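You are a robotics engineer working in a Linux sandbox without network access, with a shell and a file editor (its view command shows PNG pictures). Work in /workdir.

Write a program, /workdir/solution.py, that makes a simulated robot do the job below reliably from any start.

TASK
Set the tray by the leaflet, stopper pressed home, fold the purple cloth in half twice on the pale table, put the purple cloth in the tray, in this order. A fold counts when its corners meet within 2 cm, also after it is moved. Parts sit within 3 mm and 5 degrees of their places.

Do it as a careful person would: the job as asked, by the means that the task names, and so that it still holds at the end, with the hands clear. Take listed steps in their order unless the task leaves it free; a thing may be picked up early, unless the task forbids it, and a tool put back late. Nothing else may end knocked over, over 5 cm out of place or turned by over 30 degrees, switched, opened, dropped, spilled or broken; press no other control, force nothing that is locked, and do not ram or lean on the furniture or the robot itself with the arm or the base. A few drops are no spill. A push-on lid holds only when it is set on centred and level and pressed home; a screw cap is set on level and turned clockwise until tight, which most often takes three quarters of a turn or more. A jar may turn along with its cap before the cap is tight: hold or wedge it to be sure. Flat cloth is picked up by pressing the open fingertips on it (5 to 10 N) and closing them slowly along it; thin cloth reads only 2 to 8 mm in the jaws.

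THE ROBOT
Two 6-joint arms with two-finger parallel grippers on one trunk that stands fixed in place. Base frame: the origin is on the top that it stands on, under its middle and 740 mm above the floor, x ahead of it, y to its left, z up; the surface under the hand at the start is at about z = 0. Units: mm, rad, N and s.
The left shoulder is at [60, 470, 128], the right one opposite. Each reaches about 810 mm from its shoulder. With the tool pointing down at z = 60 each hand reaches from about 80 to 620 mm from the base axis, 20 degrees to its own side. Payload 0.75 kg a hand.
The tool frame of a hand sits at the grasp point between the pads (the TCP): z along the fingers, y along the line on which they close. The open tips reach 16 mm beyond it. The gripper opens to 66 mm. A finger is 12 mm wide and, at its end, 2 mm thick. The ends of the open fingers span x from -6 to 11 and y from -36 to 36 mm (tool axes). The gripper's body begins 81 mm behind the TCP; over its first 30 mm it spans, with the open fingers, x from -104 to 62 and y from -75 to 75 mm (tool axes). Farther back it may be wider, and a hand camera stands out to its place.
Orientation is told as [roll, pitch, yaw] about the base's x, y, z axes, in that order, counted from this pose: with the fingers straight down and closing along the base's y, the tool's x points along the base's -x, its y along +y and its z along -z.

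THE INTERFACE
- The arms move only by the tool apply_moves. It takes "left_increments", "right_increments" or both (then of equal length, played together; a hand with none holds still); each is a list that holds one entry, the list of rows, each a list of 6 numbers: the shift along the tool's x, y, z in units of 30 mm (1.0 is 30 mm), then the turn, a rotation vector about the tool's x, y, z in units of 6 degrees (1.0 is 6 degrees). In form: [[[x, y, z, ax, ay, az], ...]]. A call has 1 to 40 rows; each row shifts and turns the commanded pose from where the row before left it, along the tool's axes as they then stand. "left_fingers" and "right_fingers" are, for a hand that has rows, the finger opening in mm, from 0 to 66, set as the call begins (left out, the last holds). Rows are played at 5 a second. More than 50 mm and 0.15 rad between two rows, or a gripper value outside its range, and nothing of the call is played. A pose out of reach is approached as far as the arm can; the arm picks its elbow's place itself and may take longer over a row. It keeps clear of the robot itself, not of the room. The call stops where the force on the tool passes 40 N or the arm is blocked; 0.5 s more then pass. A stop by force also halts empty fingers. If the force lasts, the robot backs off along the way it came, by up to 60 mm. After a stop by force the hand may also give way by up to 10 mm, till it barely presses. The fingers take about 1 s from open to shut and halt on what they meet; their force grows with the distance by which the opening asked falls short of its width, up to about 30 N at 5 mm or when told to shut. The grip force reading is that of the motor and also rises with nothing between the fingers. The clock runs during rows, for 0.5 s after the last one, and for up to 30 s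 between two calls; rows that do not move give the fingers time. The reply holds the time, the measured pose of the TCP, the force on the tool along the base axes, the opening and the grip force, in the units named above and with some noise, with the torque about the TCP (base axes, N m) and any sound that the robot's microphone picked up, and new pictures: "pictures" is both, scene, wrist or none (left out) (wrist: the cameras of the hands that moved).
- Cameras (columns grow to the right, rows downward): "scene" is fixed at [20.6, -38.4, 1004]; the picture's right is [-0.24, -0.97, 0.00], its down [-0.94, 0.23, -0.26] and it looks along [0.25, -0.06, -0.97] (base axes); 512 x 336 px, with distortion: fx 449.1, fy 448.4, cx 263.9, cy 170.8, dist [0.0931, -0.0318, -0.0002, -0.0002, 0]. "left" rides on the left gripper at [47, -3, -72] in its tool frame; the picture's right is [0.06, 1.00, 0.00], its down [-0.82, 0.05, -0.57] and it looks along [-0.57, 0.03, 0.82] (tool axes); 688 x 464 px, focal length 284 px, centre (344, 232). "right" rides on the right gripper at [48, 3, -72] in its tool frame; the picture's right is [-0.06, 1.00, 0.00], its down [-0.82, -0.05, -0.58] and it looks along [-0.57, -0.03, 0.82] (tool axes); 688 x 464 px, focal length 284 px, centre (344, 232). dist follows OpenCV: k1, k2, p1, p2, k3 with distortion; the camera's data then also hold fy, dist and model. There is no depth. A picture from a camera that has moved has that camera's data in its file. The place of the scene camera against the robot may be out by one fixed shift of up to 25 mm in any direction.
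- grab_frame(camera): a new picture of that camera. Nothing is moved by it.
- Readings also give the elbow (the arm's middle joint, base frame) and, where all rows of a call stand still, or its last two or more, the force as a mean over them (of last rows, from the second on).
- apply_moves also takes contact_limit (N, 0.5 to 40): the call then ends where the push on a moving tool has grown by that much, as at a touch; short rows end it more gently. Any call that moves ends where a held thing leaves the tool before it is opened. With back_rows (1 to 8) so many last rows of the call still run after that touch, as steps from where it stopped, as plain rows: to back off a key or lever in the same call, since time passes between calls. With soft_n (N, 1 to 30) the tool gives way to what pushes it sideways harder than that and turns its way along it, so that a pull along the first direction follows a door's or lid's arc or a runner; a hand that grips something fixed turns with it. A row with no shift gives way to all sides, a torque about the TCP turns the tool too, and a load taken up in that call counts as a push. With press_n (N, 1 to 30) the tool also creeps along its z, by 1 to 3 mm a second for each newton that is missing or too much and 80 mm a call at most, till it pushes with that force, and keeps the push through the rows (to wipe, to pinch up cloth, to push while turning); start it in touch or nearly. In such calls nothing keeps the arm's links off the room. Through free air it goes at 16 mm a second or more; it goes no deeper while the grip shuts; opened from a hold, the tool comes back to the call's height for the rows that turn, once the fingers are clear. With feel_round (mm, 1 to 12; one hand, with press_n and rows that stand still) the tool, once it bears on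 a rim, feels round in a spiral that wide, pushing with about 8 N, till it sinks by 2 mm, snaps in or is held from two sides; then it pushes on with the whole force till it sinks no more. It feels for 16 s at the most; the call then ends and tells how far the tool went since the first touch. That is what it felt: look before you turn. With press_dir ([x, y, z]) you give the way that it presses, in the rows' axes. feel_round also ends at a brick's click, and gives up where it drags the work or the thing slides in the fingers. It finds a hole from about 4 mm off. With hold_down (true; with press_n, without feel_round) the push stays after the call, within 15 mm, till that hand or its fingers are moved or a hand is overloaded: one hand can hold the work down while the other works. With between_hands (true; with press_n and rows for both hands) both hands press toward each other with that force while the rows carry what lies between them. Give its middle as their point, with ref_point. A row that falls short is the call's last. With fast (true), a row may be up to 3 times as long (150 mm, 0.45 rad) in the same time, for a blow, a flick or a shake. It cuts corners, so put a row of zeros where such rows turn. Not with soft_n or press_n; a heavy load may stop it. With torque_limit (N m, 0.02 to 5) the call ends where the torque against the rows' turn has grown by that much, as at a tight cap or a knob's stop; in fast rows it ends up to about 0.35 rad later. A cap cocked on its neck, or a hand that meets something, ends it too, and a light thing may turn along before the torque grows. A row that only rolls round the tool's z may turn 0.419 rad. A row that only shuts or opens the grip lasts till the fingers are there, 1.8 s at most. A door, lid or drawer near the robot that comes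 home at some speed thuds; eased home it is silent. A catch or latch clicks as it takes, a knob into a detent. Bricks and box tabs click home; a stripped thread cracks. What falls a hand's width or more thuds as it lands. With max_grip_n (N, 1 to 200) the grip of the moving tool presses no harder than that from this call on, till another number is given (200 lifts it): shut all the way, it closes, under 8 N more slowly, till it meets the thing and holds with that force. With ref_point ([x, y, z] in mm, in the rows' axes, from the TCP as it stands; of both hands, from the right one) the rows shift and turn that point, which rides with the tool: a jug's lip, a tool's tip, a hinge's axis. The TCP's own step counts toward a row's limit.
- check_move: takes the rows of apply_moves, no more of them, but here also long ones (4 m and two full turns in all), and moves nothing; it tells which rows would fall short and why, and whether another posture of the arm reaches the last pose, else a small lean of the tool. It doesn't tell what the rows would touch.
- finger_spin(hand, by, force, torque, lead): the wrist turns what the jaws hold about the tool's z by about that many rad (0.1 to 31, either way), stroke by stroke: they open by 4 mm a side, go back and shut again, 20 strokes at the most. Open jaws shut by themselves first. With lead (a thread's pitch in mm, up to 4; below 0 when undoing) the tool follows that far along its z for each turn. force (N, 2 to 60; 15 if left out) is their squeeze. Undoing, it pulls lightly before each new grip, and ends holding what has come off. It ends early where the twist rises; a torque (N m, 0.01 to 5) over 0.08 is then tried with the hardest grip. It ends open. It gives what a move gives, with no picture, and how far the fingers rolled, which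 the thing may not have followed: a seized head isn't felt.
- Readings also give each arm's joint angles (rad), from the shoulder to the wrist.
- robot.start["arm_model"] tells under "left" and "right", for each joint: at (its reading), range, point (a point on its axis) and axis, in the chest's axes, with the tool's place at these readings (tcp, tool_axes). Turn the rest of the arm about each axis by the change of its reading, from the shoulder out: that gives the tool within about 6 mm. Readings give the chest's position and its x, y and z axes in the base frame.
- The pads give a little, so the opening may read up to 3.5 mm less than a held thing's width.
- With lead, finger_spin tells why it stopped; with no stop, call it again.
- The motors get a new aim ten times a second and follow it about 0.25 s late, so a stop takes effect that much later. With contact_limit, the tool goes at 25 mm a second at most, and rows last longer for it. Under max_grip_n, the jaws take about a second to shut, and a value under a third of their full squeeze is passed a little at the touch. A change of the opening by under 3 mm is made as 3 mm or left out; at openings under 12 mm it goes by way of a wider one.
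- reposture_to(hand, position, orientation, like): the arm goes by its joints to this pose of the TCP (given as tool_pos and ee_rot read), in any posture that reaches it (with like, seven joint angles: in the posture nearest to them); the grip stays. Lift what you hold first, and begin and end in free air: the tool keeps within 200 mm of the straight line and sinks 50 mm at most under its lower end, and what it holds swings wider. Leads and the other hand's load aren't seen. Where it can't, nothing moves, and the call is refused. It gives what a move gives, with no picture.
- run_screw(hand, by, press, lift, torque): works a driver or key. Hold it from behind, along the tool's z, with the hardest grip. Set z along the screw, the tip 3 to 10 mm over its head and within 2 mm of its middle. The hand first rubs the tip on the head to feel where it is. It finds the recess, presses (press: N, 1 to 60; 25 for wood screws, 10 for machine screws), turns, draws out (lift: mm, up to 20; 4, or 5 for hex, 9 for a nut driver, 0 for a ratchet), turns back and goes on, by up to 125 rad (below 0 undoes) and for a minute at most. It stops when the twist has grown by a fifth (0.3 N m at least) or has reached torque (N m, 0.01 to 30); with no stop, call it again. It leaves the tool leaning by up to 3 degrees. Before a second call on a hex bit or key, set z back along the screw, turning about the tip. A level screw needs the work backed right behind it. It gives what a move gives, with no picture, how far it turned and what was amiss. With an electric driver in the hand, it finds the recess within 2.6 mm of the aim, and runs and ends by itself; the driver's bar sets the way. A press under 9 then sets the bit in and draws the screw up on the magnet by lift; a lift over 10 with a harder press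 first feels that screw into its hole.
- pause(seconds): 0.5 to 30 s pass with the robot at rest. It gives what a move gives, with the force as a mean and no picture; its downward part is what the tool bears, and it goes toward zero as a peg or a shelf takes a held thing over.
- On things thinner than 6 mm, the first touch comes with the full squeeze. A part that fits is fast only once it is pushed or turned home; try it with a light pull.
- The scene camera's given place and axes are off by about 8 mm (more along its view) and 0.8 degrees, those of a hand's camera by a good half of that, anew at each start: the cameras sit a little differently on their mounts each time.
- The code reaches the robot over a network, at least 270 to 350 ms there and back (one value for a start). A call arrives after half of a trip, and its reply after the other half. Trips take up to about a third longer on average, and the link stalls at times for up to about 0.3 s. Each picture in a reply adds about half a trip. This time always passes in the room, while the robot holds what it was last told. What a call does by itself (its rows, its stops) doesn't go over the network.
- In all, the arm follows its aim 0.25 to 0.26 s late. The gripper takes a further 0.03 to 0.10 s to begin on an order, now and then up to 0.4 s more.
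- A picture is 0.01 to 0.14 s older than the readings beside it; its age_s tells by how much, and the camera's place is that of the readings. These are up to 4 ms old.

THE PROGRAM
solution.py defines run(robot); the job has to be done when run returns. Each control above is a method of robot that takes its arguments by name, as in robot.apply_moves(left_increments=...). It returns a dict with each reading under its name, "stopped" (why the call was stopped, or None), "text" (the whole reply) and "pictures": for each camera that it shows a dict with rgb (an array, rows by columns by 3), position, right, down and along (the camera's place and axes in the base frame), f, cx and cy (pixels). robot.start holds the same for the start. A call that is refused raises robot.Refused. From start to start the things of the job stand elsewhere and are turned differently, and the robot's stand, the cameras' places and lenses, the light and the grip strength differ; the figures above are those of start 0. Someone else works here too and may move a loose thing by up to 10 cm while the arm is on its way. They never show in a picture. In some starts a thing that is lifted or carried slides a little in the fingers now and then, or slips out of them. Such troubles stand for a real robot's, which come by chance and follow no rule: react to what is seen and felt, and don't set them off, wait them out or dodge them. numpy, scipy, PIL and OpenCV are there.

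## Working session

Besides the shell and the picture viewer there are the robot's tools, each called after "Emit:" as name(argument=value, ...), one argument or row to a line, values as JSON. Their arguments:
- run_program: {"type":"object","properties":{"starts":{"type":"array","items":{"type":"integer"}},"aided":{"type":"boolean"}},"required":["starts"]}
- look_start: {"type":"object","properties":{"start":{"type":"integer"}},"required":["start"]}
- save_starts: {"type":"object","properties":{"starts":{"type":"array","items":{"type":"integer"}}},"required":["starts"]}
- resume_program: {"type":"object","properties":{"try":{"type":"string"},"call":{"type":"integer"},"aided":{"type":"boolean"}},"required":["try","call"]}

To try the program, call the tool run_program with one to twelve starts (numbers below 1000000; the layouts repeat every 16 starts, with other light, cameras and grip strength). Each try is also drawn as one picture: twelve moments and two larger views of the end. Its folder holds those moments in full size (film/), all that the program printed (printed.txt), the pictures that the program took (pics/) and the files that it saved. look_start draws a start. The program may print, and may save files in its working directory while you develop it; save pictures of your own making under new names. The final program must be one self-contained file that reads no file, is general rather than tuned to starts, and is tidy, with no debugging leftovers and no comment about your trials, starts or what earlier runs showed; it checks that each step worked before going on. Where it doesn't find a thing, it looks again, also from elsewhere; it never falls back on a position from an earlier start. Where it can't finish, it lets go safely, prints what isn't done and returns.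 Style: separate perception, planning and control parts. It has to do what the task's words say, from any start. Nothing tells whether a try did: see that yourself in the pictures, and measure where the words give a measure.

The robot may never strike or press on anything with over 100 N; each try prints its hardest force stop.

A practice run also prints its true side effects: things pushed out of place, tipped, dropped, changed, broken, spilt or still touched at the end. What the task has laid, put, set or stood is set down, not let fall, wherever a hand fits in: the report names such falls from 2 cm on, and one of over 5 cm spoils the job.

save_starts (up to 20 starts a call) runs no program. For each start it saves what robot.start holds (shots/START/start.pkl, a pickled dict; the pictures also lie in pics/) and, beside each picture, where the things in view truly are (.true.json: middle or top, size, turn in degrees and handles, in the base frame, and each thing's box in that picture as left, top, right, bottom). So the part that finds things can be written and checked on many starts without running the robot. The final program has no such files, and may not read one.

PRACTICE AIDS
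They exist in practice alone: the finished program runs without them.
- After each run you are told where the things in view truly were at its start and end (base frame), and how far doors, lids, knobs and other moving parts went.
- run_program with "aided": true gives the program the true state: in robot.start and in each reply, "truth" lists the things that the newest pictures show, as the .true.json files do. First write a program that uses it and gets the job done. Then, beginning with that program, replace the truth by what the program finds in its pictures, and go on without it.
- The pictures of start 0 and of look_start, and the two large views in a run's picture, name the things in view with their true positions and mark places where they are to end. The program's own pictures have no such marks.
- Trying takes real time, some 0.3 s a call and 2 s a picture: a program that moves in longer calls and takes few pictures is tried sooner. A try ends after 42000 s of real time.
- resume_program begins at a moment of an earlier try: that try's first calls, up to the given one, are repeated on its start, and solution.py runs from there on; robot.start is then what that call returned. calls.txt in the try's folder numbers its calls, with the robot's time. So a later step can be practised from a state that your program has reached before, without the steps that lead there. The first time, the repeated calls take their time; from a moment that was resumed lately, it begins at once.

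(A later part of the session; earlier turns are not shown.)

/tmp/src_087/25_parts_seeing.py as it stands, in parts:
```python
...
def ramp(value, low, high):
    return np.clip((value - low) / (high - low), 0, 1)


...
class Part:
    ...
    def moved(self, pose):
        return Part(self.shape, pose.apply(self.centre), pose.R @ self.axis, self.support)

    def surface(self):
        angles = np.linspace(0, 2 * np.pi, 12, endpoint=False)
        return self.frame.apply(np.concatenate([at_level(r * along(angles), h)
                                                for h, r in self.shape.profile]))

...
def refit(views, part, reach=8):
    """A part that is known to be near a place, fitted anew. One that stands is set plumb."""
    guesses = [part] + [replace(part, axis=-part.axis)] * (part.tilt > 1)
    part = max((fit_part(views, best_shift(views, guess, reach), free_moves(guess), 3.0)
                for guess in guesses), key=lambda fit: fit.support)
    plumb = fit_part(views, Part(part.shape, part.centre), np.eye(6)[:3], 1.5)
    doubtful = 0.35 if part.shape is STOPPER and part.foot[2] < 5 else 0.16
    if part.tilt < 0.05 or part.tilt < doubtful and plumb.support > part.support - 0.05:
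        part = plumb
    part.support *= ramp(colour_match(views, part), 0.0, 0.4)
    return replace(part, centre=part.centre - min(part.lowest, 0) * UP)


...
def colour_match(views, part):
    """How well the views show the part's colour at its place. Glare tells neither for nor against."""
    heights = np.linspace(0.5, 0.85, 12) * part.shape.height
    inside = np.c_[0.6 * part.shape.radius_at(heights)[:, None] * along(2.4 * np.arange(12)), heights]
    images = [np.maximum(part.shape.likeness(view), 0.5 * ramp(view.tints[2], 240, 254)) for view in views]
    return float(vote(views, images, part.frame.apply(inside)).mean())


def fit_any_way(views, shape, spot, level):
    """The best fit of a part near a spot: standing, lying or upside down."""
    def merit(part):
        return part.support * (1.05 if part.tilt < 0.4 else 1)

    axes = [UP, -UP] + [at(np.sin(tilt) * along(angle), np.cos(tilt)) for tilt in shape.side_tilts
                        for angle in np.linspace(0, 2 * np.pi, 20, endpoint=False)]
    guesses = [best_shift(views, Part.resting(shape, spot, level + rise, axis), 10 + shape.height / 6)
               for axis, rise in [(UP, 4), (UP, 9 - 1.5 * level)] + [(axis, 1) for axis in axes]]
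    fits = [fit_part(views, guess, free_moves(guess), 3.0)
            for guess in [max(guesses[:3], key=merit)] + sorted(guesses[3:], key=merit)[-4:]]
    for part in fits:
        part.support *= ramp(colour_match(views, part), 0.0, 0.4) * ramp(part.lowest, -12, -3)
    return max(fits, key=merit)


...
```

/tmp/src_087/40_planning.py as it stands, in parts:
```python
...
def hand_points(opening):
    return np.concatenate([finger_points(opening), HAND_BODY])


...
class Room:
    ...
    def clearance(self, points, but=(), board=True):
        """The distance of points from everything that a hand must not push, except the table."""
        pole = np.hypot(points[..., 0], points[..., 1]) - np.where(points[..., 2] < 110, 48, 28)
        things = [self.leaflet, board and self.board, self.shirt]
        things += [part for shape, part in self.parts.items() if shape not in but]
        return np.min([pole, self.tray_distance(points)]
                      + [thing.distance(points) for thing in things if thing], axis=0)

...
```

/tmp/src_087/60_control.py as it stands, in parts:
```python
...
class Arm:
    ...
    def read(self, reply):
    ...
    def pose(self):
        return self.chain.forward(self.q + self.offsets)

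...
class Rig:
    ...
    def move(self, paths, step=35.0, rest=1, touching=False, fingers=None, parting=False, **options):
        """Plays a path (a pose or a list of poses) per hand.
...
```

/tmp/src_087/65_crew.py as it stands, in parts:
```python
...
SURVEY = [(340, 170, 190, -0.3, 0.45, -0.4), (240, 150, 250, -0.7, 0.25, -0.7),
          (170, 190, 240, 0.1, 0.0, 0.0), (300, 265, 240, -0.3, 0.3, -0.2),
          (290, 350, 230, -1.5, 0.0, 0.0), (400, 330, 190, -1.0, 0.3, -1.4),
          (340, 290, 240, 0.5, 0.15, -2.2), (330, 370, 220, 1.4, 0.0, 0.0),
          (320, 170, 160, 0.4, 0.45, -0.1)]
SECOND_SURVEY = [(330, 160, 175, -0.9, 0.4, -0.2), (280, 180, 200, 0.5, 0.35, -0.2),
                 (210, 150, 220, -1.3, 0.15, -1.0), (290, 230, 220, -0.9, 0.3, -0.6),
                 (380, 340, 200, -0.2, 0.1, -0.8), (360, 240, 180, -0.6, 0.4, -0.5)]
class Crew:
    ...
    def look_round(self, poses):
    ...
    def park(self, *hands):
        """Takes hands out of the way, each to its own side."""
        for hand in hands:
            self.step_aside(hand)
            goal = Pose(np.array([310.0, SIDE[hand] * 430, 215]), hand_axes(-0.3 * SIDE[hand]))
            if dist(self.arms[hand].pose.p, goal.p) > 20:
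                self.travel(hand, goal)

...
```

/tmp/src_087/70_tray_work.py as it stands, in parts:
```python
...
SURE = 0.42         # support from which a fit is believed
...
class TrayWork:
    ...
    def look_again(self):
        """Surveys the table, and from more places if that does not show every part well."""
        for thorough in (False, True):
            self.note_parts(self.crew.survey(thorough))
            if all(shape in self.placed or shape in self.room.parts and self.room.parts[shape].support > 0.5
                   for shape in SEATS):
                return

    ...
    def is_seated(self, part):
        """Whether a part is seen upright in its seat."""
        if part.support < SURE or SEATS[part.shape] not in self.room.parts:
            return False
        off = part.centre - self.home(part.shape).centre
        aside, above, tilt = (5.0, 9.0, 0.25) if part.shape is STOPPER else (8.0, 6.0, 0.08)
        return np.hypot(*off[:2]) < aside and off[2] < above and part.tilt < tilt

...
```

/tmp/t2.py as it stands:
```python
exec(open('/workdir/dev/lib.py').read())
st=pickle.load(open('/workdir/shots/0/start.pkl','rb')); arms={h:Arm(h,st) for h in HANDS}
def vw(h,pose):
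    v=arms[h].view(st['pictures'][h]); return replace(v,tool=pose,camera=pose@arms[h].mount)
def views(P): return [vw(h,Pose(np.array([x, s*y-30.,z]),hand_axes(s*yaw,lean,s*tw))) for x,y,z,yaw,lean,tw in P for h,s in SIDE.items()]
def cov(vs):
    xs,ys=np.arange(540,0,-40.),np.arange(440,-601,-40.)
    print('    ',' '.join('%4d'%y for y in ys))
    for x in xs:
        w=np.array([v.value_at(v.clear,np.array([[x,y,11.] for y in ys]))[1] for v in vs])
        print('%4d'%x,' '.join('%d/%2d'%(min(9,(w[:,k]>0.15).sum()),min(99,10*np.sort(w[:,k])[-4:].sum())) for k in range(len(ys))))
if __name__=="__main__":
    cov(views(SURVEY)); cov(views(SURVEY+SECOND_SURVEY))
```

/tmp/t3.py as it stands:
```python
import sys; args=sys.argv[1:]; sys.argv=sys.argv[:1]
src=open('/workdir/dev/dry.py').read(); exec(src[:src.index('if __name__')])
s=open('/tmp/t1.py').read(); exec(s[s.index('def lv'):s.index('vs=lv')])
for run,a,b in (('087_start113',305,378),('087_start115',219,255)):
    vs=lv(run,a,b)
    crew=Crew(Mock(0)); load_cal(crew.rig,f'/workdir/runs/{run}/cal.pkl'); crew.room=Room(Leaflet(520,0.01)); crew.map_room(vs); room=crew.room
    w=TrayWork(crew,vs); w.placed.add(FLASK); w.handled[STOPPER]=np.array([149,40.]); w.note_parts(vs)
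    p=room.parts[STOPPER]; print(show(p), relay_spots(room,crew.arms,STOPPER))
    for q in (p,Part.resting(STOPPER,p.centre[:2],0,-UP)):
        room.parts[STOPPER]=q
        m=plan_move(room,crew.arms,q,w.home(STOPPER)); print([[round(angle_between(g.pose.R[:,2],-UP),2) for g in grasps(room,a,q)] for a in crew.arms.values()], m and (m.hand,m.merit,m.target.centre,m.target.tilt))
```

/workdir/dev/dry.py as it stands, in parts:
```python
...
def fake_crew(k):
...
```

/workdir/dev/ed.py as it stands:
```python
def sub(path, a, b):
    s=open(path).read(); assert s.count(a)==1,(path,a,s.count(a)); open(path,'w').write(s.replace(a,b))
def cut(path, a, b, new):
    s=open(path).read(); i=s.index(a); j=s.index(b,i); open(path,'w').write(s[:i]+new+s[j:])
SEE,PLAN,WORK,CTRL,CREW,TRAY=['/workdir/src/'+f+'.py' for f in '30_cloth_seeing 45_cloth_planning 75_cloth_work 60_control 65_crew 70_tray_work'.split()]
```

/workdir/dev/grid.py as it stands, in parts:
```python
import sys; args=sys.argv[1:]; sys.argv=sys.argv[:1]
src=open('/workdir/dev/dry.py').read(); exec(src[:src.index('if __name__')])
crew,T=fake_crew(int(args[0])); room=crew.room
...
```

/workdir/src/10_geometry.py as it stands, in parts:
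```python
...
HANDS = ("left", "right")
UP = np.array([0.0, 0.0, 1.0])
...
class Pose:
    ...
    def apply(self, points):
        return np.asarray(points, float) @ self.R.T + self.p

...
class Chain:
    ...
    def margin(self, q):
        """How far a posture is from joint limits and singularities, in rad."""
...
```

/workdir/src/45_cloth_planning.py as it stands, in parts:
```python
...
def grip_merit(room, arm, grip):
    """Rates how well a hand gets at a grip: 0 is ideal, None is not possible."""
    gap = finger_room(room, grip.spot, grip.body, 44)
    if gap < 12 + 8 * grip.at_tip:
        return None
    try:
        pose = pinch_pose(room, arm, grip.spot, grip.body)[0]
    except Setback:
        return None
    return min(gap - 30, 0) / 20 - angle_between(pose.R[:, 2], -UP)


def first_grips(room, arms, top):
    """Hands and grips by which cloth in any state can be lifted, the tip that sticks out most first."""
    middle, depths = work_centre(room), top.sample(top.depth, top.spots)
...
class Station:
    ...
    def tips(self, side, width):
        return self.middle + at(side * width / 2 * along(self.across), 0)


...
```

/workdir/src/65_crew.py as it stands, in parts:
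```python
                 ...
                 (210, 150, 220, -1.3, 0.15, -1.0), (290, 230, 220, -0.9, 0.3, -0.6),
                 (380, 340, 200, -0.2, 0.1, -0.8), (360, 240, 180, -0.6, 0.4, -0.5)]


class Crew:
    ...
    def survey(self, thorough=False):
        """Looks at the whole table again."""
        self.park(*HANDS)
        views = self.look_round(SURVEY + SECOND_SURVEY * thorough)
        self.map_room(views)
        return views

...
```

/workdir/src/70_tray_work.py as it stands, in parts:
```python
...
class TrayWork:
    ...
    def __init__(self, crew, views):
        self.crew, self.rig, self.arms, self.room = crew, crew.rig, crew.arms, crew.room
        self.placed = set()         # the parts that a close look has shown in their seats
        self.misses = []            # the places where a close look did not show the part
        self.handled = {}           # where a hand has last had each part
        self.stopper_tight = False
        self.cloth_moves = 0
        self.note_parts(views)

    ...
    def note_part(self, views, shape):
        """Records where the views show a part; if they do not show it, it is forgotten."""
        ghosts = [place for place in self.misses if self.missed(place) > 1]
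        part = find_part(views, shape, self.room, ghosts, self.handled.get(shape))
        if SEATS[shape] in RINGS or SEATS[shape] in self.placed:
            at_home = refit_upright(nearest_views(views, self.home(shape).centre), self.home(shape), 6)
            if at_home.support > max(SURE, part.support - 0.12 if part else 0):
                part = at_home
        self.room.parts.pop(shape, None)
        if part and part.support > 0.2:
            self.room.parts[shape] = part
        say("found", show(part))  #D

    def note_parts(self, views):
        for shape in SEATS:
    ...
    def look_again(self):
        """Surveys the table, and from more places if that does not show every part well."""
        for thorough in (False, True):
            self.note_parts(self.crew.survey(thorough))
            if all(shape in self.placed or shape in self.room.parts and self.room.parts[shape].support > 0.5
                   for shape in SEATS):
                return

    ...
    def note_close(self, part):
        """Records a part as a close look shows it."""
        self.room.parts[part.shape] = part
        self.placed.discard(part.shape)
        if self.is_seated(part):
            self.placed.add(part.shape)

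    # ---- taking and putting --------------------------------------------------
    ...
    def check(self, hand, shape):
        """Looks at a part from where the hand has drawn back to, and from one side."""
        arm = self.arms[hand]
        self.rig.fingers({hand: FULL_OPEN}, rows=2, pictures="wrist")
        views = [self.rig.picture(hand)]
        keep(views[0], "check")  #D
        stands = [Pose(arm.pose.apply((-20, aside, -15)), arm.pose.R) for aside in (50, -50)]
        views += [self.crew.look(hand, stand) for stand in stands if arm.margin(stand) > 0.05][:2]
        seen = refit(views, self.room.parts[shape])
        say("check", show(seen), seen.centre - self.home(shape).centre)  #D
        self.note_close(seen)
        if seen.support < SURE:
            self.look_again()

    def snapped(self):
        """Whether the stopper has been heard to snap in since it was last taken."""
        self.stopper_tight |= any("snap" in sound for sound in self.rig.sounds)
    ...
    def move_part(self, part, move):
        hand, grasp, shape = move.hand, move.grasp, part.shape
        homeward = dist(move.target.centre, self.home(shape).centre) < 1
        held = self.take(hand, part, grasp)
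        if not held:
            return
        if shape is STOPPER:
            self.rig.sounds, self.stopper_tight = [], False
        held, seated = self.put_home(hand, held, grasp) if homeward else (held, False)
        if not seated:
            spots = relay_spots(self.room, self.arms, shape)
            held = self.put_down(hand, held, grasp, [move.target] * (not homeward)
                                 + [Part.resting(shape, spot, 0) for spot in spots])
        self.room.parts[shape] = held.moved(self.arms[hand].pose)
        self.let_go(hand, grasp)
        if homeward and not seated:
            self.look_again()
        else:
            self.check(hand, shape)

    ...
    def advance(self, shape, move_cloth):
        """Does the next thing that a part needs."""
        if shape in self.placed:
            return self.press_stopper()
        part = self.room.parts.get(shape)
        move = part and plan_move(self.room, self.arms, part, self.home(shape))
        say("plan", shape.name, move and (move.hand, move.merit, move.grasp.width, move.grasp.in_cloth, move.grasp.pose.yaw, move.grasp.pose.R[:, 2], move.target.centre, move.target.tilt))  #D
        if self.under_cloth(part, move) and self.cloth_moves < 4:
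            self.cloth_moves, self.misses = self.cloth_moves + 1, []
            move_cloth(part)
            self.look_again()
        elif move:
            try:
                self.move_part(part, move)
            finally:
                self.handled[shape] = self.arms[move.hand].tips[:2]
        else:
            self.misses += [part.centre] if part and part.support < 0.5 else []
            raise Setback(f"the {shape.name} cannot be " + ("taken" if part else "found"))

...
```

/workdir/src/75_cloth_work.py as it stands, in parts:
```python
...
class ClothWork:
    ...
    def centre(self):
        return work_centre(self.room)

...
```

```bash
cd /workdir && cat > /tmp/t4.py <<'E'
import sys; sys.argv=sys.argv[:1]
src=open('/workdir/dev/dry.py').read(); exec(src[:src.index('if __name__')])
s=open('/tmp/t2.py').read(); exec(s[s.index('st=pickle'):s.index('if __name__')].replace("np.arange(540,0,-40.)","np.arange(220,0,-40.)"))
N=[(170,175,160,-1.57,0.0,0.0),(230,215,170,-2.1,0.0,0.0),(165,290,190,-1.6,0.0,0.0)]
cov(views(SURVEY+SECOND_SURVEY+N))
for k in range(16):
    crew,T=fake_crew(k); out=[]
    try:
        crew.look_round(SURVEY+SECOND_SURVEY)
        for p in N:
            crew.look_round([p]); out+=[(round(float(crew.room.clearance(a.pose.apply(hand_points(66))).min())),round(float(a.margin(a.pose)),2)) for a in crew.arms.values()]
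        crew.park(*HANDS)
    except Exception as e: out.append(repr(e))
    print(k,out)
E
python3 /tmp/t4.py 2>&1 | cut -c1-200
```

```text
      440  400  360  320  280  240  200  160  120   80   40    0  -40  -80 -120 -160 -200 -240 -280 -320 -360 -400 -440 -480 -520 -560 -600
 220 2/ 6 3/10 5/15 6/19 5/18 5/22 7/24 9/24 9/22 9/20 9/20 9/17 9/14 9/18 9/19 9/21 9/24 8/23 5/22 6/22 6/19 5/16 3/11 3/ 9 2/ 6 2/ 5 2/ 4
 180 3/ 9 3/ 9 4/14 4/17 4/20 4/20 7/24 8/23 9/22 9/20 9/18 9/15 9/15 9/16 9/19 9/21 9/23 7/24 3/18 4/20 4/17 4/14 3/10 3/ 9 2/ 6 2/ 5 2/ 4
 140 3/ 8 3/ 9 3/11 4/16 4/19 4/19 6/23 7/22 9/21 9/19 9/17 9/15 9/14 9/16 9/18 9/21 7/22 6/23 4/19 4/19 5/19 3/11 2/ 7 3/ 9 3/ 8 1/ 3 0/ 0
 100 2/ 6 2/ 7 3/10 5/17 4/17 4/17 5/22 4/15 7/19 7/17 8/15 8/14 7/14 8/15 8/16 7/19 5/15 5/18 4/17 4/18 5/17 3/10 2/ 7 2/ 6 2/ 6 0/ 2 0/ 1
  60 1/ 4 1/ 4 1/ 4 4/15 3/13 3/13 3/11 2/10 3/10 5/13 6/12 5/10 6/11 6/12 6/12 5/15 2/10 2/10 3/13 3/13 3/13 2/ 7 1/ 4 2/ 6 1/ 4 1/ 3 0/ 1
  20 1/ 3 1/ 4 0/ 2 2/ 9 3/11 3/11 2/ 9 2/ 9 1/ 7 2/ 6 4/ 9 5/10 6/10 5/10 3/ 6 2/ 7 2/ 9 3/10 3/11 3/12 3/12 1/ 5 1/ 4 1/ 4 1/ 3 1/ 3 0/ 0
0 [(121, 0.4), (124, 0.22), (140, 0.34), (132, 0.2), "Setback('the right hand cannot reach [ 165. -320.  190.]')"]
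1 [(121, 0.4), (127, 0.22), (142, 0.34), (132, 0.2), "Setback('the right hand cannot reach [ 165. -320.  190.]')"]
2 [(111, 0.4), (122, 0.22), (104, 0.34), (132, 0.2), "Setback('the right hand cannot reach [ 165. -320.  190.]')"]
3 [(121, 0.4), (126, 0.22), (117, 0.34), (132, 0.2), "Setback('the right hand cannot reach [ 165. -320.  190.]')"]
4 [(93, 0.4), (130, 0.22), (118, 0.34), (132, 0.2), "Setback('the right hand cannot reach [ 165. -320.  190.]')"]
5 [(121, 0.4), (146, 0.22), (126, 0.34), (138, 0.2), "Setback('the right hand cannot reach [ 165. -320.  190.]')"]
6 [(121, 0.4), (122, 0.22), (118, 0.34), (132, 0.2), "Setback('the right hand cannot reach [ 165. -320.  190.]')"]
7 [(121, 0.4), (122, 0.22), (105, 0.34), (135, 0.2), "Setback('the right hand cannot reach [ 165. -320.  190.]')"]
8 [(121, 0.4), (130, 0.22), (113, 0.34), (132, 0.2), "Setback('the right hand cannot reach [ 165. -320.  190.]')"]
9 [(121, 0.4), (122, 0.22), (135, 0.34), (132, 0.2), "Setback('the right hand cannot reach [ 165. -320.  190.]')"]
10 [(121, 0.4), (130, 0.22), (132, 0.34), (132, 0.2), "Setback('the right hand cannot reach [ 165. -320.  190.]')"]
11 [(121, 0.4), (127, 0.22), (132, 0.34), (133, 0.2), "Setback('the right hand cannot reach [ 165. -320.  190.]')"]
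12 [(104, 0.4), (146, 0.22), (105, 0.34), (135, 0.2), "Setback('the right hand cannot reach [ 165. -320.  190.]')"]
13 [(121, 0.39), (127, 0.22), (146, 0.34), (132, 0.2), "Setback('the right hand cannot reach [ 165. -320.  190.]')"]
14 [(121, 0.4), (122, 0.22), (122, 0.34), (132, 0.2), "Setback('the right hand cannot reach [ 165. -320.  190.]')"]
15 [(113, 0.4), (123, 0.22), (104, 0.34), (132, 0.2), "Setback('the right hand cannot reach [ 165. -320.  190.]')"]
```

```bash
cd /workdir && python3 - <<'E'
exec(open('dev/ed.py').read())
sub(CREW,"""(360, 240, 180, -0.6, 0.4, -0.5)]
""","""(360, 240, 180, -0.6, 0.4, -0.5)]
NEAR_SURVEY = [(170, 175, 160, -1.57, 0.0, 0.0), (230, 215, 170, -2.1, 0.0, 0.0)]
""")
sub(CREW,"SURVEY + SECOND_SURVEY * thorough","SURVEY + (SECOND_SURVEY + NEAR_SURVEY) * thorough")
sub(TRAY,"self.handled = {}           # where a hand has last had each part","self.last_places = {}       # where each part has last been for certain")
sub(TRAY,"self.handled.get(shape))","self.last_places.get(shape))")
sub(TRAY,"""        if part and part.support > 0.2:
            self.room.parts[shape] = part
""","""        if part and part.support > 0.2:
            self.room.parts[shape] = part
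        if part and part.support > 0.66:
            self.last_places[shape] = part.centre[:2]
""")
sub(TRAY,'''        """Surveys the table, and from more places if that does not show every part well."""
        for thorough in (False, True):''','''        """Surveys the table; from more places if a part has gone missing or does not show well."""
        for thorough in (True,) if self.misses else (False, True):''')
sub(TRAY,"""        self.placed.discard(part.shape)
        if self.is_seated(part):""","""        self.placed.discard(part.shape)
        if part.support >= SURE:
            self.last_places[part.shape] = part.centre[:2]
        if self.is_seated(part):""")
sub(TRAY,"""        if seen.support < SURE:
            self.look_again()

    def snapped""","""        if seen.support < SURE:
            self.misses.append(seen.centre)
            self.look_again()

    def snapped""")
sub(TRAY,"""        self.room.parts[shape] = held.moved(self.arms[hand].pose)
""","""        self.room.parts[shape] = held.moved(self.arms[hand].pose)
        self.last_places[shape] = self.arms[hand].tips[:2]
""")
sub(TRAY,"""            finally:
                self.handled[shape] = self.arms[move.hand].tips[:2]
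        else:
            self.misses += [part.centre] if part and part.support < 0.5 else []
""","""            except Setback:
                if self.arms[move.hand].shut:
                    self.last_places[shape] = self.arms[move.hand].tips[:2]
                raise
        else:
            self.misses += [part.centre] if part else []
""")
P='/workdir/src/25_parts_seeing.py'
sub(P,"""        part.support *= ramp(colour_match(views, part), 0.0, 0.4) * ramp(part.lowest, -12, -3)
    return max(fits, key=merit)
""","""        part.support *= ramp(colour_match(views, part), 0.0, 0.4) * ramp(part.lowest, -12, -3)
    return max(fits, key=merit).settled()
""")
sub(P,"""    return replace(part, centre=part.centre - min(part.lowest, 0) * UP)
""","""    return part.settled()
""")
sub(P,"""    def surface(self):
""",'''    def settled(self):
        """The part as it can be: not sunk into the table, and plumb if it stands on its head."""
        part = replace(self, axis=-UP) if self.tilt > 2.9 else self
        return replace(part, centre=part.centre - min(part.lowest, 0) * UP)

    def surface(self):
''')
E
sed -i 's/w.handled/w.last_places/' /tmp/t3.py; python3 /tmp/t3.py 2>&1 | cut -c1-60,200-600 | grep -v found; grep -rn handled src dev/*.py
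```

```text
stopper [103 -34 11.0] tilt 180 sup 0.59 [array([150.,  40.]
[[0.78, 0.78, 0.78, 0.78, 0.78, 0.78, 0.78, 0.78, 0.78, 0.858, 0.85, 0.85, 0.85, 0.78, 0.78, 0.85]] ('right', np.float64(-4.498188693737767), array([210. ,  40. ,  12.5]), 1.5707963267948966)
[[0.78, 0.78, 0.78, 0.78, 0.78, 0.78, 0.78, 0.78, 0.78, 0.858, 0.85, 0.85, 0.85, 0.78, 0.78, 0.85]] ('right', np.float64(-4.498188693737767), array([210. ,  40. ,  12.5]), 1.5707963267948966)
stopper [115 -34 11.0] tilt 180 sup 0.56 [array([150.,  40.]
[[0.0, 0.0, 0.78, 0.78, 0.78, 0.78, 0.78, 0.78, 0.78, 0.78, .78, 0.85, 0.78, 0.78, 0.85, 0.85, 0.85, 0.85, 0.78, 0.85, 0.78, 0.78, 0.85]] ('right', np.float64(-4.305319261129337), array([190. ,   0. ,  12.3]), 1.5707963267948966)
[[0.0, 0.0, 0.78, 0.78, 0.78, 0.78, 0.78, 0.78, 0.78, 0.78, .78, 0.85, 0.78, 0.78, 0.85, 0.85, 0.85, 0.85, 0.78, 0.85, 0.78, 0.78, 0.85]] ('right', np.float64(-4.305319261129337), array([190. ,   0. ,  12.3]), 1.5707963267948966)
```

```bash
cd /workdir && cat src/30_cloth_seeing.py; sed -n 278,298p src/75_cloth_work.py; cat dev/s2.py; python3 dev/s2.py 087 | cut -c1-400
```

```text
# =============================================================================
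# Perception: the cloth
# =============================================================================

CLOTH = 290.0       # the cloth's side
FLAP = 48.0         # the strip that is doubled over while the cloth hangs open between the hands
EAR = 9.0           # a corner that falls short by more than this is curled
QUADRANTS = np.array([(1, 1), (-1, 1), (-1, -1), (1, -1)])


def grown(mask, radius):
    return ndimage.distance_transform_edt(~mask) <= radius if mask.any() else mask


def largest_patch(mask):
    labels, count = ndimage.label(mask)
    if not count:
        return mask
    return ndimage.binary_fill_holes(labels == np.argmax(np.bincount(labels.ravel())[1:]) + 1)


def cloth_pixels(view, dark_ground=False):
    """Masks of the purple cloth with its white stripes, and of bare wood."""
    red, blue, light = view.tints
    glare = grown(~grown(view.rgb[..., 1] < 250, 6), 6)
    sunlit = (view.rgb[..., 2] > 248) & (blue + view.cast[1] > 0.08) & (red > 0.04)
    clear = view.clear & ~glare
    purple = ndimage.binary_opening(((blue > 0.24) & (red > -0.12) & (light > 45) | sunlit) & clear,
                                    iterations=2)
    cloth = grown(purple, 12) & (blue > 0.0) & (red > -0.15) & clear
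    if dark_ground and purple.any():
        cloth &= light > np.where(purple, 0.4, 0.6) * np.median(light[purple])
    cloth = ndimage.binary_propagation(purple & cloth, mask=ndimage.binary_opening(cloth))
    wood = (blue < -0.04) & (red > 0.04) & (light > 50)
    return cloth, view.clear & ~cloth & (dark_ground | wood | glare)


def shirt_pixels(view):
    red, blue, light = view.tints
    yellow = ndimage.binary_opening((blue < -0.45) & (red < -0.55 * blue) & (light > 30), iterations=3)
    return grown(yellow, 8)


class Heap:
    """The space that a heap of cloth may take up: a mound over the footprint that the views show."""

    STEP = 8.0

    def __init__(self, views, masks, area, height, smoothing):
        xs, ys = np.arange(*area[:2], self.STEP), np.arange(*area[2:], self.STEP)
        spots = lattice(xs, ys)
        base = (vote(views, masks, at_level(spots, 3.0)) > 0.65).reshape(len(xs), len(ys))
        base = largest_patch(~grown(~grown(largest_patch(base), smoothing), smoothing))
        tops = np.minimum(10 + 1.3 * self.STEP * ndimage.distance_transform_edt(base), height) * base
        self.base = spots[base.ravel()]
        self.tree = cKDTree(np.concatenate([at_level(spots[tops.ravel() > z], z)
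                                            for z in np.arange(3.0, height, self.STEP)]))

    def distance(self, points):
        return np.minimum(self.tree.query(points, distance_upper_bound=150)[0], 150) - self.STEP / 2


@dataclass
class Corner:
    """The place where two hems meet at a right angle, or would if the tip were not curled."""
    point: np.ndarray
    bisector: float

    def hem(self, toward):
        """The headings along the hem that runs more toward a direction, and from it into the cloth."""
        side = np.sign(wrap(toward - self.bisector))
        return self.bisector + side * np.pi / 4, self.bisector - side * np.pi / 4


class TopView:
    """The cloth's outline on the table at one pixel per mm, carved from several views."""

    CORNER, SIZE = np.array([0.0, -520.0]), (600, 940)

    def __init__(self, views, level=1.5, dark_ground=False):
        grid = np.stack([*np.meshgrid(*map(np.arange, self.SIZE), indexing="ij")], -1) + self.CORNER
        grid = np.concatenate([grid, np.full(self.SIZE + (1,), level)], -1)
        cloth, bare = np.zeros(self.SIZE, np.float32), np.zeros(self.SIZE, np.float32)
        self.rgb, sharpest = np.zeros(self.SIZE + (3,), np.uint8), np.zeros(self.SIZE)
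        for view in views:
            pixels = view.project(grid).astype(np.float32)
            masks = np.dstack([*cloth_pixels(view, dark_ground), view.clear]).astype(np.float32)
            masks = cv2.remap(masks, pixels, None, cv2.INTER_LINEAR)
            weight = (view.camera.p[2] / np.sum((grid - view.camera.p) ** 2, -1) * 300) ** 2
            cloth += weight * masks[..., 0]
            bare += weight * masks[..., 1]
            better = weight * (masks[..., 2] > 0.99) > sharpest
            self.rgb[better] = cv2.remap(view.rgb, pixels, None, cv2.INTER_LINEAR)[better]
            sharpest[better] = weight[better]
        self.bare = bare > 0.6 * cloth + 1e-3
        self.cloth = largest_patch(ndimage.binary_opening((cloth > 0.01) & ~self.bare))
        self.depth = (ndimage.distance_transform_edt(self.cloth)
                      - ndimage.distance_transform_edt(~self.cloth))
        contours = cv2.findContours(self.cloth.astype(np.uint8), cv2.RETR_EXTERNAL,
                                    cv2.CHAIN_APPROX_NONE)[0]
        if not contours:
            raise Setback("the cloth cannot be seen")
        self.outline = max(contours, key=len)[:, 0, ::-1] + self.CORNER

    def sample(self, image, points):
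        return ndimage.map_coordinates(image, (np.asarray(points, float) - self.CORNER).T, order=1)

    def gap(self, point):
        """How far a point lies outside the cloth."""
        return -self.sample(self.depth, [point])[0]

    @cached_property
    def spots(self):
        return np.argwhere(self.cloth) + self.CORNER

    def agrees_with(self, earlier):
        """Whether the cloth still lies where an earlier view has shown it."""
        changed = self.bare & (earlier.depth > 7) | self.cloth & (earlier.depth < -25)
        say("changed", changed.sum())  #D
        return changed.sum() < 500

    def tip(self, direction, near=None, radius=45):
        """The outline's farthest point in a direction, if need be of those near a place."""
        points = self.outline
        if near is not None:
            points = points[np.linalg.norm(points - near, axis=1) < radius]
        if not len(points):
            raise Setback("the cloth is not where it should be")
        reach = points @ unit(direction)
        return points[reach > reach.max() - 1.0].mean(0)

    def far_tip(self, origin, toward):
        """The tip that lies farthest from a place toward a heading; a clean corner is preferred."""
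        tips = [self.tip(along(toward + swerve)) for swerve in (0.0, -0.5, 0.5)]
        return max(tips, key=lambda tip: dist(tip, origin) + 25 * self.is_corner(tip))

    def inward(self, point, radius=40):
        """The heading from a point of the outline into the cloth."""
        spots = self.spots - point
        return heading(spots[np.linalg.norm(spots, axis=1) < radius].mean(0))

    def is_corner(self, tip):
        """Whether the cloth fills a right angle at a tip, as a corner that is not curled does."""
        radii = np.linalg.norm(self.spots - tip, axis=1)
        angles = [np.sum((a <= radii) & (radii < b)) * 2 / (b * b - a * a) for a, b in ((12, 25), (25, 45))]
        say("angles", np.degrees(angles))  #D
        return all(80 < angle < 112 for angle in np.degrees(angles))

    def weave(self, point, radius):
        """The heading of the stripes round a point, to which all hems run parallel or square."""
        pale = ndimage.gaussian_filter(self.rgb[..., 1] / (self.rgb[..., 2] + 1.0), 1.5)
        spots = self.spots[np.linalg.norm(self.spots - point, axis=1) < radius]
        spots = spots[self.sample(self.depth, spots) > 7]
        dx, dy = (self.sample(slope, spots) for slope in np.gradient(pale))
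        return np.angle(-np.sum((dx + 1j * dy) ** 2)) / 2

    def is_striped_along(self, way, point, radius):
        return abs(wrap(self.weave(point, radius) - way, np.pi)) < np.pi / 4

    def corner(self, tip):
        """The corner at a tip of the outline."""
        inward = self.inward(tip, 60)
        bisector = inward + wrap(self.weave(tip, 80) + np.pi / 4 - inward, np.pi / 2)
        axes = along(bisector + np.array([np.pi / 4, -np.pi / 4]))
        points = self.outline[np.linalg.norm(self.outline - tip, axis=1) < 60]
        return Corner(np.percentile(points @ axes.T, 10, axis=0) @ axes, bisector)

    def edge(self, start, direction):
        """The last point of the cloth on a line from `start`."""
        line = start + np.arange(0, 260, 0.5)[:, None] * unit(direction)
        inside = np.flatnonzero(self.sample(self.depth, line) > 0.5)
        if not len(inside):
            raise Setback("the cloth is not where it should be")
        return line[inside[-1]]

    def pinch_spot(self, target, yaw, span, margin=5.0):
        """The place nearest to `target` where both open finger tips bear on cloth."""
        offsets = lattice(np.arange(-70, 71), np.arange(-70, 71))
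        spots = target + offsets[np.argsort(np.linalg.norm(offsets, axis=1))]
        for aside in (-1, 0, 1):
            foot = aside * (span / 2 + 1) * along(yaw + np.pi / 2)
            spots = spots[self.sample(self.depth, spots + foot) >= margin]
        if not len(spots):
            raise Setback("there is no place to pinch the cloth")
        return spots[0]

    def rectangle(self, size):
        """The rectangle of about a given size that runs along the most of the outline."""
        points = self.outline[::3]

        def score(rows, width):
            local = np.einsum("nmi,nji->nmj", points - rows[:, None, :2],
                              along(rows[:, 2:3] + np.array([0, np.pi / 2])))
            beyond = (np.abs(local) - rows[:, None, 3:] / 2).max(-1)
            return (np.exp(-(beyond / width) ** 2) - ramp(beyond, width, 4 * width)).mean(1)

        shifts = np.arange(-30, 31, 10)
        rows = lattice(*(c + shifts for c in self.spots.mean(0)), np.radians(np.arange(-45, 45, 5)), size[:1], size[1:])
        best = rows[np.argmax(score(rows, 10))]
        for width in (8, 4):
            best, support = climb(lambda rows: score(rows, width), best, [3, 3, 0.02, 4, 4], 4)
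        return Slab((*best[3:], 0), best[:2], best[2], support)

    def flaws(self, sheet):
        """How far the cloth falls short of a rectangle's corners, and misses points along its sides."""
        corners = np.array([sheet.point(*(sign * sheet.size[:2] / 2)) for sign in QUADRANTS])
        sides = np.linspace(corners, np.roll(corners, -1, 0), 21)[3:-3]
        return -self.sample(self.depth, corners), np.abs(self.sample(self.depth, sides.reshape(-1, 2))).reshape(-1, 4).T

    @cached_property
    def opened(self):
        """The cloth as a rectangle if it lies more or less open, with a flap at one side; else None."""
        sheet = self.rectangle(np.array([len(self.spots) / CLOTH, CLOTH]))
        c, (l, n, r, _) = self.flaws(sheet); say("opened", sheet.centre, np.array(sheet.size[:2]), np.degrees(sheet.yaw), sheet.support, c, l[3:].max(), n.max(), r[:-3].max())  #D
        return sheet if sheet.size[0] > 195 and abs(sheet.size[1] - CLOTH) < 18 and sheet.support > 0.4 else None

    def free_corners(self, laid):
        """By their side, the corners that trail when the open cloth is laid ahead (1) or back (-1)."""
        sheet = self.opened
        return {hand: Corner(sheet.point(-laid * sheet.size[0] / 2, side * sheet.size[1] / 2),
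                             sheet.yaw + np.arctan2(-side, laid)) for hand, side in SIDE.items()}

    def bluntness(self, laid):
        return max(self.gap(corner.point) for corner in self.free_corners(laid).values())

    def hems_are_straight(self, laid):
        """Whether the open cloth's hems are straight everywhere but at its flap."""
        one, free, other, _ = self.flaws(replace(self.opened, yaw=self.opened.yaw + np.pi * (laid < 0)))[1]
        return max(*one[3:], *free, *other[:-3]) < 7.5 and -9 < self.opened.size[1] - CLOTH < 12

    def folded(self, folds, leniency=0.0):
        """The cloth as a rectangle, if it has the clean outline that so many folds give; else None.

        Layers that miss each other make a folded side too long, by half of what they miss.
        """
        halved = np.array([folds > 1, True])
        size = CLOTH / (1 + halved)
        sheet = self.rectangle(size)
        (corners, sides), excess = self.flaws(sheet), sheet.size[:2] - size
        say("sheet", folds, sheet.centre, excess, np.degrees(sheet.yaw), sheet.support, corners, sides.max(1), spread())  #D
        clean = (corners.max() < 9 + 5 * leniency and sides.max() < 4.5 + 2.5 * leniency
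                 and sheet.support > 0.85 - 0.15 * leniency)
        return sheet if clean and np.all((-9 < excess) & (excess < np.where(halved, 8 + 2 * leniency, 12))) else None




def standing_tip(views, corner):
    """The tip of a corner that is curled upward, from views across the cloth; None if it is not."""
    outward, cameras = -along(corner.bisector), np.array([view.camera.p for view in views])
    shadows = np.array([at(TopView([view], 0.0).tip(outward, corner.point, 60), 0) for view in views])
    tip = nearest_to_rays(cameras, unit(shadows - cameras), np.zeros(len(views), int), 1)[0]
    beyond, aside = (tip[:2] - corner.point) @ np.array([outward, along(corner.bisector + np.pi / 2)]).T
    say("TIP", np.array([beyond, aside, tip[2]]), true_tip(corner))  #D
    return tip if 7.5 < tip[2] < 35 and beyond + tip[2] > -7 and abs(aside) < 11 else None
        self.carry({name: [at((x, lane), 260)] for name, lane in lanes.items()}, bodies, 25, 4,
                   lean=crowding(width))
        self.carry({name: laying_path(np.array([start, lanes[name]]), np.array([end, lanes[name]]), 210, height)
                    for name, height in ((hand, 20), (other, 42))}, bodies, lean=crowding(width))
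        self.release([hand], False)
        stand = np.array([x - 70 * ahead, y + side * max(15, 170 - width / 2)])
        top = self.close_view(hand, stand, -side * (np.pi / 2 - 0.97 * ahead), 200)
        return top, top.tip((-ahead, 0))

    def open_out(self, hand, top, tip):
        """From a line, takes the two ends of a crease along the stripes and lays the cloth open by it.

        If the second end does not show, the cloth is taken by a new tip; the hand on it is returned.
        """
        other, corner = OTHER[hand], top.corner(tip)
        way = 0.0 if top.is_striped_along(corner.hem(0.0)[1], tip, 80) else np.pi
        first = corner_grip(top, tip, way)
        self.take(other, first)
        self.holds[other].body = corner.hem(way)[1]
        top, tip = self.lay_diagonal(hand, np.cos(way))
        second = corner_grip(top, tip, SIDE[hand] * np.pi / 2)
import sys,glob,re,numpy as np
# one compact line per attempt
for d in sorted(glob.glob(f'/workdir/runs/{sys.argv[1]}*'),key=lambda d:int(d.split('start')[-1])):
    back=0; out='== '+d.split('/')[-1]
    for l in open(d+'/log.txt'):
        w=l.split()
        if len(w)<3: continue
        k=w[2]; c=np.array([[int(v) for v in m] for m in re.findall(r'\((-?\d+) (-?\d+) (-?\d+)\)',l)]); br=[[float(x) for x in b.split()] for b in re.findall(r'\[([-\d. ]+)\]',l)]
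        if k=='laid': back=int(w[4]=='-1')
        if k=='SPREAD': out+=f'\n {w[0]} {w[1]} '
        elif k=='TRAY': out+=f' tray {w[0]} {w[1]}'
        elif k=='line': out+=f" {w[3][0].upper()}{np.argmax(c[:,1]*(1 if w[3]=='left' else -1)) if len(c) else ''}:{w[4]}"
        elif k=='flank': out+='f'
        elif k=='pair': out+=f' P{w[3]}{w[4]}'
        elif k=='laid': out+=f" LAY{w[3]}{'-' if w[4]=='-1' else ''}@{w[0]}" 
        elif k=='TIP': out+=' tip'+'/'.join(f'({b[0]:.0f},{b[1]:.0f},{b[2]:.0f})' for b in br)
        elif k=='grabbed': out+=f' grab{w[3]}'
        elif k=='bent' and br: out+=f'>({br[0][0]:.0f},{br[0][1]:.0f},{br[0][2]:.0f})'
        elif k=='stroked': out+=' stroke'
        elif k=='opened' and br[1][0]>170 and float(l.split(']')[2].split()[1])>.35: out+=f' O({br[1][0]:.0f}x{br[1][1]:.0f} {br[2][1-back]:.0f},{br[2][2+back]:.0f})'
        elif k=='sheet': out+=f" S{w[3]}@{w[0]}(ex {br[1][0]:.0f},{br[1][1]:.0f} sup {l.split(']')[2].split()[1]} c{max(br[2]):.0f} s{max(br[3]):.1f} T{'/'.join(re.findall(r'[0-9]+',l.split('TRUE')[-1])) if 'TRUE' in l else ''})"
        elif k=='scooped': out+=f" scoop{w[3]}"
        elif k in('SETBACK','DONE'): out+=' !'+' '.join(w[2+(k=='SETBACK'):])[:48]+'!'
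        elif k=='[stop]': out+=' [stop '+' '.join(w[3:])[:25]+']'
    print(out)
== 087_start113 !the stopper cannot be taken! !the stopper cannot be taken! !the stopper cannot be taken! !the stopper cannot be taken! !the stopper cannot be taken! !the stopper cannot be taken! !the stopper cannot be taken! !the stopper cannot be taken! !the stopper cannot be taken! !the stopper cannot be taken! !the stopper cannot be taken! !the stopper cannot be taken! !the stopper cannot be t
== 087_start114 tray 170 t=354
 180 t=389  L3:295 R1:330 P230mht R2:236 R2:288 P154sht R0:264 R0:260 L2:349 P238sth= LAY0@312 O(247x284 -1,16) stroke tip(-15,-4,8)/(-14,-3,8) O(249x284 1,18) LAY0@346 O(238x292 6,3) LAY0-@364 O(251x288 -1,18) stroke tip(-14,13,2)/(-16,15,1) O(251x288 -1,18) LAY0@396 O(254x292 4,3) LAY0@413 O(232x292 1,6) LAY1@433 S1@439(ex 9,-6 sup 0.83 c7 s3.6 T13/14/297) LAY2@459 S2@464(ex 6,0 sup 0.947 c7 s2.
 499 t=1330  R0:280 L3:284 P144sthx L1:325 P291shh= LAY0@581 O(222x289 5,26) stroke tip(-4,-7,1)/(-3,-6,1) O(222x288 6,5) LAY0@613 O(238x294 4,12) tip(-12,3,8)/(-12,4,8) grab1.9>(-3,3,6) O(243x294 5,15) LAY0@645 O(240x293 3,3) LAY0-@662 O(247x294 4,13) tip(-14,6,8)/(-15,-0,1) grab1.6>(2,2,1) O(250x294 4,8) LAY0@696 O(247x294 3,3) LAY0@713 O(232x294 8,10) tip(-10,4,7)/(-10,5,8) O(232x294 8,11) LAY1
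 742 t=2064  R1:302 L0:317 [stop stopped in row 4 (right h] P216sthx L3:358 P262shh= LAY0@826 O(232x289 10,2) tip(-11,3,8)/(-8,-0,3) grab1.6>(-9,1,1) O(232x290 11,2) LAY0@860 O(233x292 9,6) LAY0-@877 O(268x293 8,4) LAY0@895 O(259x295 9,10) tip(-11,3,15)/(-10,3,16) grab1.4>(3,-2,12) tip(-10,7,10)/(-8,10,10) grab1.9>(3,7,8) O(275x294 4,13) LAY0@942 O(231x294 12,1) tip(-13,-1,7)/(-10,-6,1) O(232x294 
 1118 t=3154  L3:270 R0:318 P257shh= LAY0@1164 O(217x291 13,0) tip(-13,5,5)/(-11,1,1) O(218x290 12,-1) LAY0@1188 O(231x290 2,21) stroke tip(-18,-8,8)/(-15,-7,7) O(232x290 1,18) LAY0-@1221 O(269x293 12,3) tip(-12,-2,8)/(-13,-2,9) grab0>(-16,-3,10) O(270x292 14,3) LAY0-@1252 O(244x294 5,5) LAY0@1270 O(245x291 12,1) tip(-12,9,6)/(-12,-3,1) O(245x291 12,1) LAY0@1294 O(231x291 3,11) tip(-10,-4,5)/(-8,-
== 087_start115 !the stopper cannot be taken! !the stopper cannot be taken! !the stopper cannot be taken! !the stopper cannot be taken! !the stopper cannot be taken! !the stopper cannot be taken! !the stopper cannot be taken! !the stopper cannot be taken! !the stopper cannot be taken! !the stopper cannot be taken! !the stopper cannot be taken! !the stopper cannot be taken! !the stopper cannot be t
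== 087_start116 tray 145 t=328
 155 t=364  L2:305 [stop stopped in row 4 (right h] R1:328 P194mth= R0:378 P243sth= LAY0@242 O(205x285 71,-1)
 248 t=657  L2:344 P272mhh= LAY0@280 O(251x290 -0,3) LAY0@298 O(227x294 9,4) LAY0@315 O(237x292 1,9) LAY1@333 S1@339(ex 13,-4 sup 0.814 c15 s4.0 T22/25/297)
 339 t=934  R3:292 [stop stopped in row 4 (left ha] L1:305 P186mht L0:162 L0:203 R2:328 P198mtt R3:303 P270shh= LAY0@462
 468 t=1338  L0:273 R2:290 R2:285 P185shhx R1:355 P257shh= LAY0@543 O(217x288 3,9) tip(-8,-2,13)/(-5,0,13) grab1.4>(10,1,9) O(218x289 4,4) LAY0@577 O(234x291 22,6) stroke tip(-15,3,17)/(-11,-1,17) grab1.4>(-3,-1,14) O(235x292 10,8) LAY1@619 S1@625(ex 10,-2 sup 0.913 c8 s3.0 T9/9/296) LAY2@642 S2@647(ex 6,1 sup 0.95 c7 s2.5 T2/11/16) scoop3.4 S2@672(ex 3,2 sup 0.978 c4 s2.6 T2/9/15) !DONE TRUE pair
== 087_start117 tray 191 t=442
 201 t=479  L2:317 P204shhx R0:302 P274mhh= LAY0@271 O(253x290 4,2) LAY0@289 O(247x292 3,5) LAY1@307 S1@313(ex 8,0 sup 0.86 c7 s3.4 T7/10/302) LAY2@332 S2@337(ex 8,2 sup 0.922 c7 s2.8 T7/8/15) scoop2.3 S2@364(ex 2,4 sup 0.965 c4 s2.4 T6/6/13) !DONE TRUE pairs 6 6 max 13!
== 087_start119 tray 195 t=462
 205 t=498  L1:197 L1:200 R2:270 P95.7sthx R1:336 P252shh= LAY0@296 O(220x288 0,6) LAY0@314 O(237x294 3,4) LAY1@333 S1@339(ex 6,-3 sup 0.892 c7 s3.0 T4/6/298) LAY2@356 S2@361(ex 5,4 sup 0.962 c7 s2.3 T4/5/12) scoop2.6 S2@388(ex 4,2 sup 0.956 c4 s2.7 T2/6/11) !DONE TRUE pairs 2 6 max 11!
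== 087_start121 tray 225 t=463
 235 t=500  L3:294 R1:370 P245mht R0:190 R0:204 L3:265 L3:276 P208shhx L0:278 L0:333 P264shh= LAY0@383 O(288x289 7,10) tip(-12,-5,9)/(-14,-5,14) grab1.2>(-15,-5,11) O(290x289 4,10) LAY0@416 O(231x292 8,-2) LAY0-@435 O(236x290 2,9) LAY0@452 O(246x292 11,7) tip(-10,3,13)/(-12,11,14) grab1.2>(-7,10,8) O(246x292 5,6) LAY0@489 O(234x294 3,4) O(234x294 3,3) LAY1@515 S1@521(ex 5,-1 sup 0.882 c6 s2.8 T6/1
== 087_start124 tray 190 t=380
 200 t=415  L3:340 P275shh= LAY0@235 O(235x286 2,2) LAY0@251 O(237x288 6,3) LAY1@268 S1@274(ex 8,-4 sup 0.825 c10 s6.1 T9/23/304) LAY2@292 S2@297(ex 8,-3 sup 0.868 c14 s5.9 T10/12/25) scoop1.9 S2@322(ex 0,13 sup 0.768 c12 s6.2 T5/7/24) !the cloth does not lie well in the tray!
 332 t=824  R3:175 R3:196 L2:325 P199sthx [stop stopped in row 4 (right h] R0:404 P244mht R0:319 P119mhhx R3:373 P265mhh= LAY0@473 O(262x286 8,12) tip(-11,6,2)/(-28,-6,1) O(262x286 8,12) LAY0@497 O(242x286 6,-2) LAY0-@515 O(248x290 4,12) tip(-12,3,9)/(-12,-7,10) O(247x290 4,12) LAY0@539 O(265x290 3,6) LAY0@557 O(223x290 6,6) LAY0@575 O(222x290 5,0) LAY0@593 O(222x290 6,5) LAY0@611 O(235x291 5,0) L
 635 t=1761  R2:266 R2:294 L1:306 P187mhhx L2:370 P198mthx [stop stopped in row 4 (left ha] L1:253 R0:329 P190sth= R1:316 P274mhh= LAY0@799 O(232x284 -1,1) LAY0@815 O(239x286 23,2) stroke tip(-16,8,14)/(-16,13,13) grab1.5>(-5,14,6) O(237x290 20,3) LAY0@859 O(218x288 -0,3) LAY0-@877 O(231x290 11,4) tip(-16,-4,14)/(-4,-3,1) grab1.5>(-10,-1,1) O(231x291 14,5) LAY0@912 O(240x286 -1,2) LAY0@930 O(232x2
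 1110 t=3164  R2:305 L0:269 R2:275 R2:268 P142mht R0:330 P220mthx R3:365 P264mhh= LAY0@1232 O(256x280 12,-1) tip(-12,3,17)/(-12,8,15) grab1.5>(-1,11,11) O(261x280 6,2) LAY0@1265 O(233x288 2,3) LAY0@1283 O(242x288 4,9) LAY1@1301 S1@1307(ex 7,-14 sup 0.849 c11 s3.0 T7/17/296)
```

```bash
cd /workdir && cat > dev/trays.py <<'E'
import glob,re,numpy as np,sys
rows=[]
for d in sorted(glob.glob('/workdir/runs/*')):
    try: L=open(d+'/log.txt').read().split('\n')
    except: continue
    if d.split('/')[-1]<sys.argv[1]: continue
    for i,l in enumerate(L):
        w=l.split()
        if len(w)>3 and w[2]=='tray' and 'cloth' in l and ' sheet 2' in L[i+1]:
            c=np.array([[int(v) for v in m] for m in re.findall(r'\((-?\d+) (-?\d+) (-?\d+)\)',l)])
            s=L[i+1]; br=[[float(x) for x in b.split()] for b in re.findall(r'\[([-\d. ]+)\]',s)]
            D=np.linalg.norm(c[:,None]-c,axis=-1); D2=np.linalg.norm((c[:,None]-c)[...,:2],axis=-1)
            prev=[x for x in L[max(0,i-90):i] if ' sheet ' in x][-2:]
            f=lambda s:(lambda br:'ex %3.0f,%3.0f sup %.2f c%2.0f s%.1f T%s'%(*br[1],float(s.split(']')[2].split()[1]),max(br[2]),max(br[3]),'/'.join(re.findall(r'\d+',s.split('TRUE')[-1]))))([[float(x) for x in b.split()] for b in re.findall(r'\[([-\d. ]+)\]',s)])
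            rows.append((D.max(),'%-13s@%-4s 3D %2.0f adj %2.0f 2D %2.0f z %2d | %s | %s'%(d.split('/')[-1],w[0],D.max(),max(D[k,(k+1)%4] for k in range(4)),D2.max(),c[:,2].max(),f(s).split(' T')[0],' | '.join(f(x) for x in prev[::-1]))))
for r in sorted(rows): print(r[1])
E
python3 dev/trays.py 060
```

```text
087_start119 @388  3D 11 adj 11 2D 10 z 12 | ex   4,  2 sup 0.96 c 4 s2.7 | ex   5,  4 sup 0.96 c 7 s2.3 T4/5/12 | ex   6, -3 sup 0.89 c 7 s3.0 T4/6/298
060_start75  @46   3D 11 adj 10 2D  9 z 17 | ex   3,  3 sup 0.93 c 3 s2.9 | ex   4,  0 sup 0.96 c 6 s2.4 T7/10/16
087_start117 @364  3D 13 adj 11 2D 11 z 19 | ex   2,  4 sup 0.96 c 4 s2.4 | ex   8,  2 sup 0.92 c 7 s2.8 T7/8/15 | ex   8,  0 sup 0.86 c 7 s3.4 T7/10/302
086_start102 @246  3D 13 adj 13 2D 10 z 20 | ex   2,  2 sup 0.94 c 4 s3.1 | ex   8,  2 sup 0.90 c10 s2.4 T6/9/15 | ex   9, -8 sup 0.90 c 9 s4.5 T3/16/298
064_start92  @305  3D 13 adj 11 2D 11 z 17 | ex   1,  6 sup 0.97 c 2 s2.5 | ex   6,  0 sup 0.94 c 7 s2.4 T7/9/13 | ex   7, -4 sup 0.88 c 6 s3.5 T8/9/299
064_start90  @423  3D 14 adj 14 2D 12 z 16 | ex   4,  6 sup 0.94 c 4 s3.1 | ex   6,  0 sup 0.93 c 8 s2.7 T6/11/15 | ex   6, -5 sup 0.85 c 5 s3.3 T1/6/299
087_start116 @672  3D 15 adj 15 2D  9 z 22 | ex   3,  2 sup 0.98 c 4 s2.6 | ex   6,  1 sup 0.95 c 7 s2.5 T2/11/16 | ex  10, -2 sup 0.91 c 8 s3.0 T9/9/296
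063_start75  @39   3D 15 adj 13 2D 13 z 18 | ex   3,  2 sup 0.95 c 3 s2.6 | ex   4,  0 sup 0.96 c 5 s2.4 T7/10/16
062_start75  @37   3D 15 adj 12 2D 13 z 17 | ex   4,  2 sup 0.95 c 3 s2.5 | ex   4,  0 sup 0.96 c 5 s2.3 T7/10/16
087_start114 @489  3D 17 adj 17 2D 12 z 24 | ex   1,  4 sup 0.95 c 3 s4.8 | ex   6,  0 sup 0.95 c 7 s2.4 T7/10/16 | ex   9, -6 sup 0.83 c 7 s3.6 T13/14/297
087_start121 @571  3D 17 adj 17 2D  8 z 24 | ex   3,  3 sup 0.93 c 5 s3.0 | ex   6,  2 sup 0.96 c 5 s2.3 T4/6/15 | ex   5, -1 sup 0.88 c 6 s2.8 T6/10/294
087_start124 @1100 3D 18 adj 12 2D 17 z 14 | ex  -0,  6 sup 0.86 c 7 s7.3 | ex   8, -2 sup 0.92 c 5 s4.9 T8/10/20 | ex  10, -8 sup 0.86 c 6 s3.7 T8/9/299
064_start90  @602  3D 18 adj 18 2D 16 z 19 | ex   2,  6 sup 0.87 c 4 s4.0 | ex   6,  2 sup 0.89 c 8 s3.0 T8/12/19 | ex   6, -6 sup 0.71 c 7 s4.9 T4/12/297
087_start114 @1559 3D 24 adj 24 2D 16 z 26 | ex   1,  4 sup 0.92 c 3 s4.9 | ex   6, -0 sup 0.93 c 7 s2.5 T9/12/28 | ex   8, -5 sup 0.86 c 9 s4.5 T18/23/300
087_start124 @322  3D 24 adj 23 2D 23 z 14 | ex   0, 13 sup 0.77 c12 s6.2 | ex   8, -3 sup 0.87 c14 s5.9 T10/12/25 | ex   8, -4 sup 0.82 c10 s6.1 T9/23/304
061_start75  @39   3D 33 adj 33 2D 33 z 20 | ex   4,  4 sup 0.83 c 5 s7.1 | ex   5,  0 sup 0.96 c 5 s2.2 T7/10/16
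```

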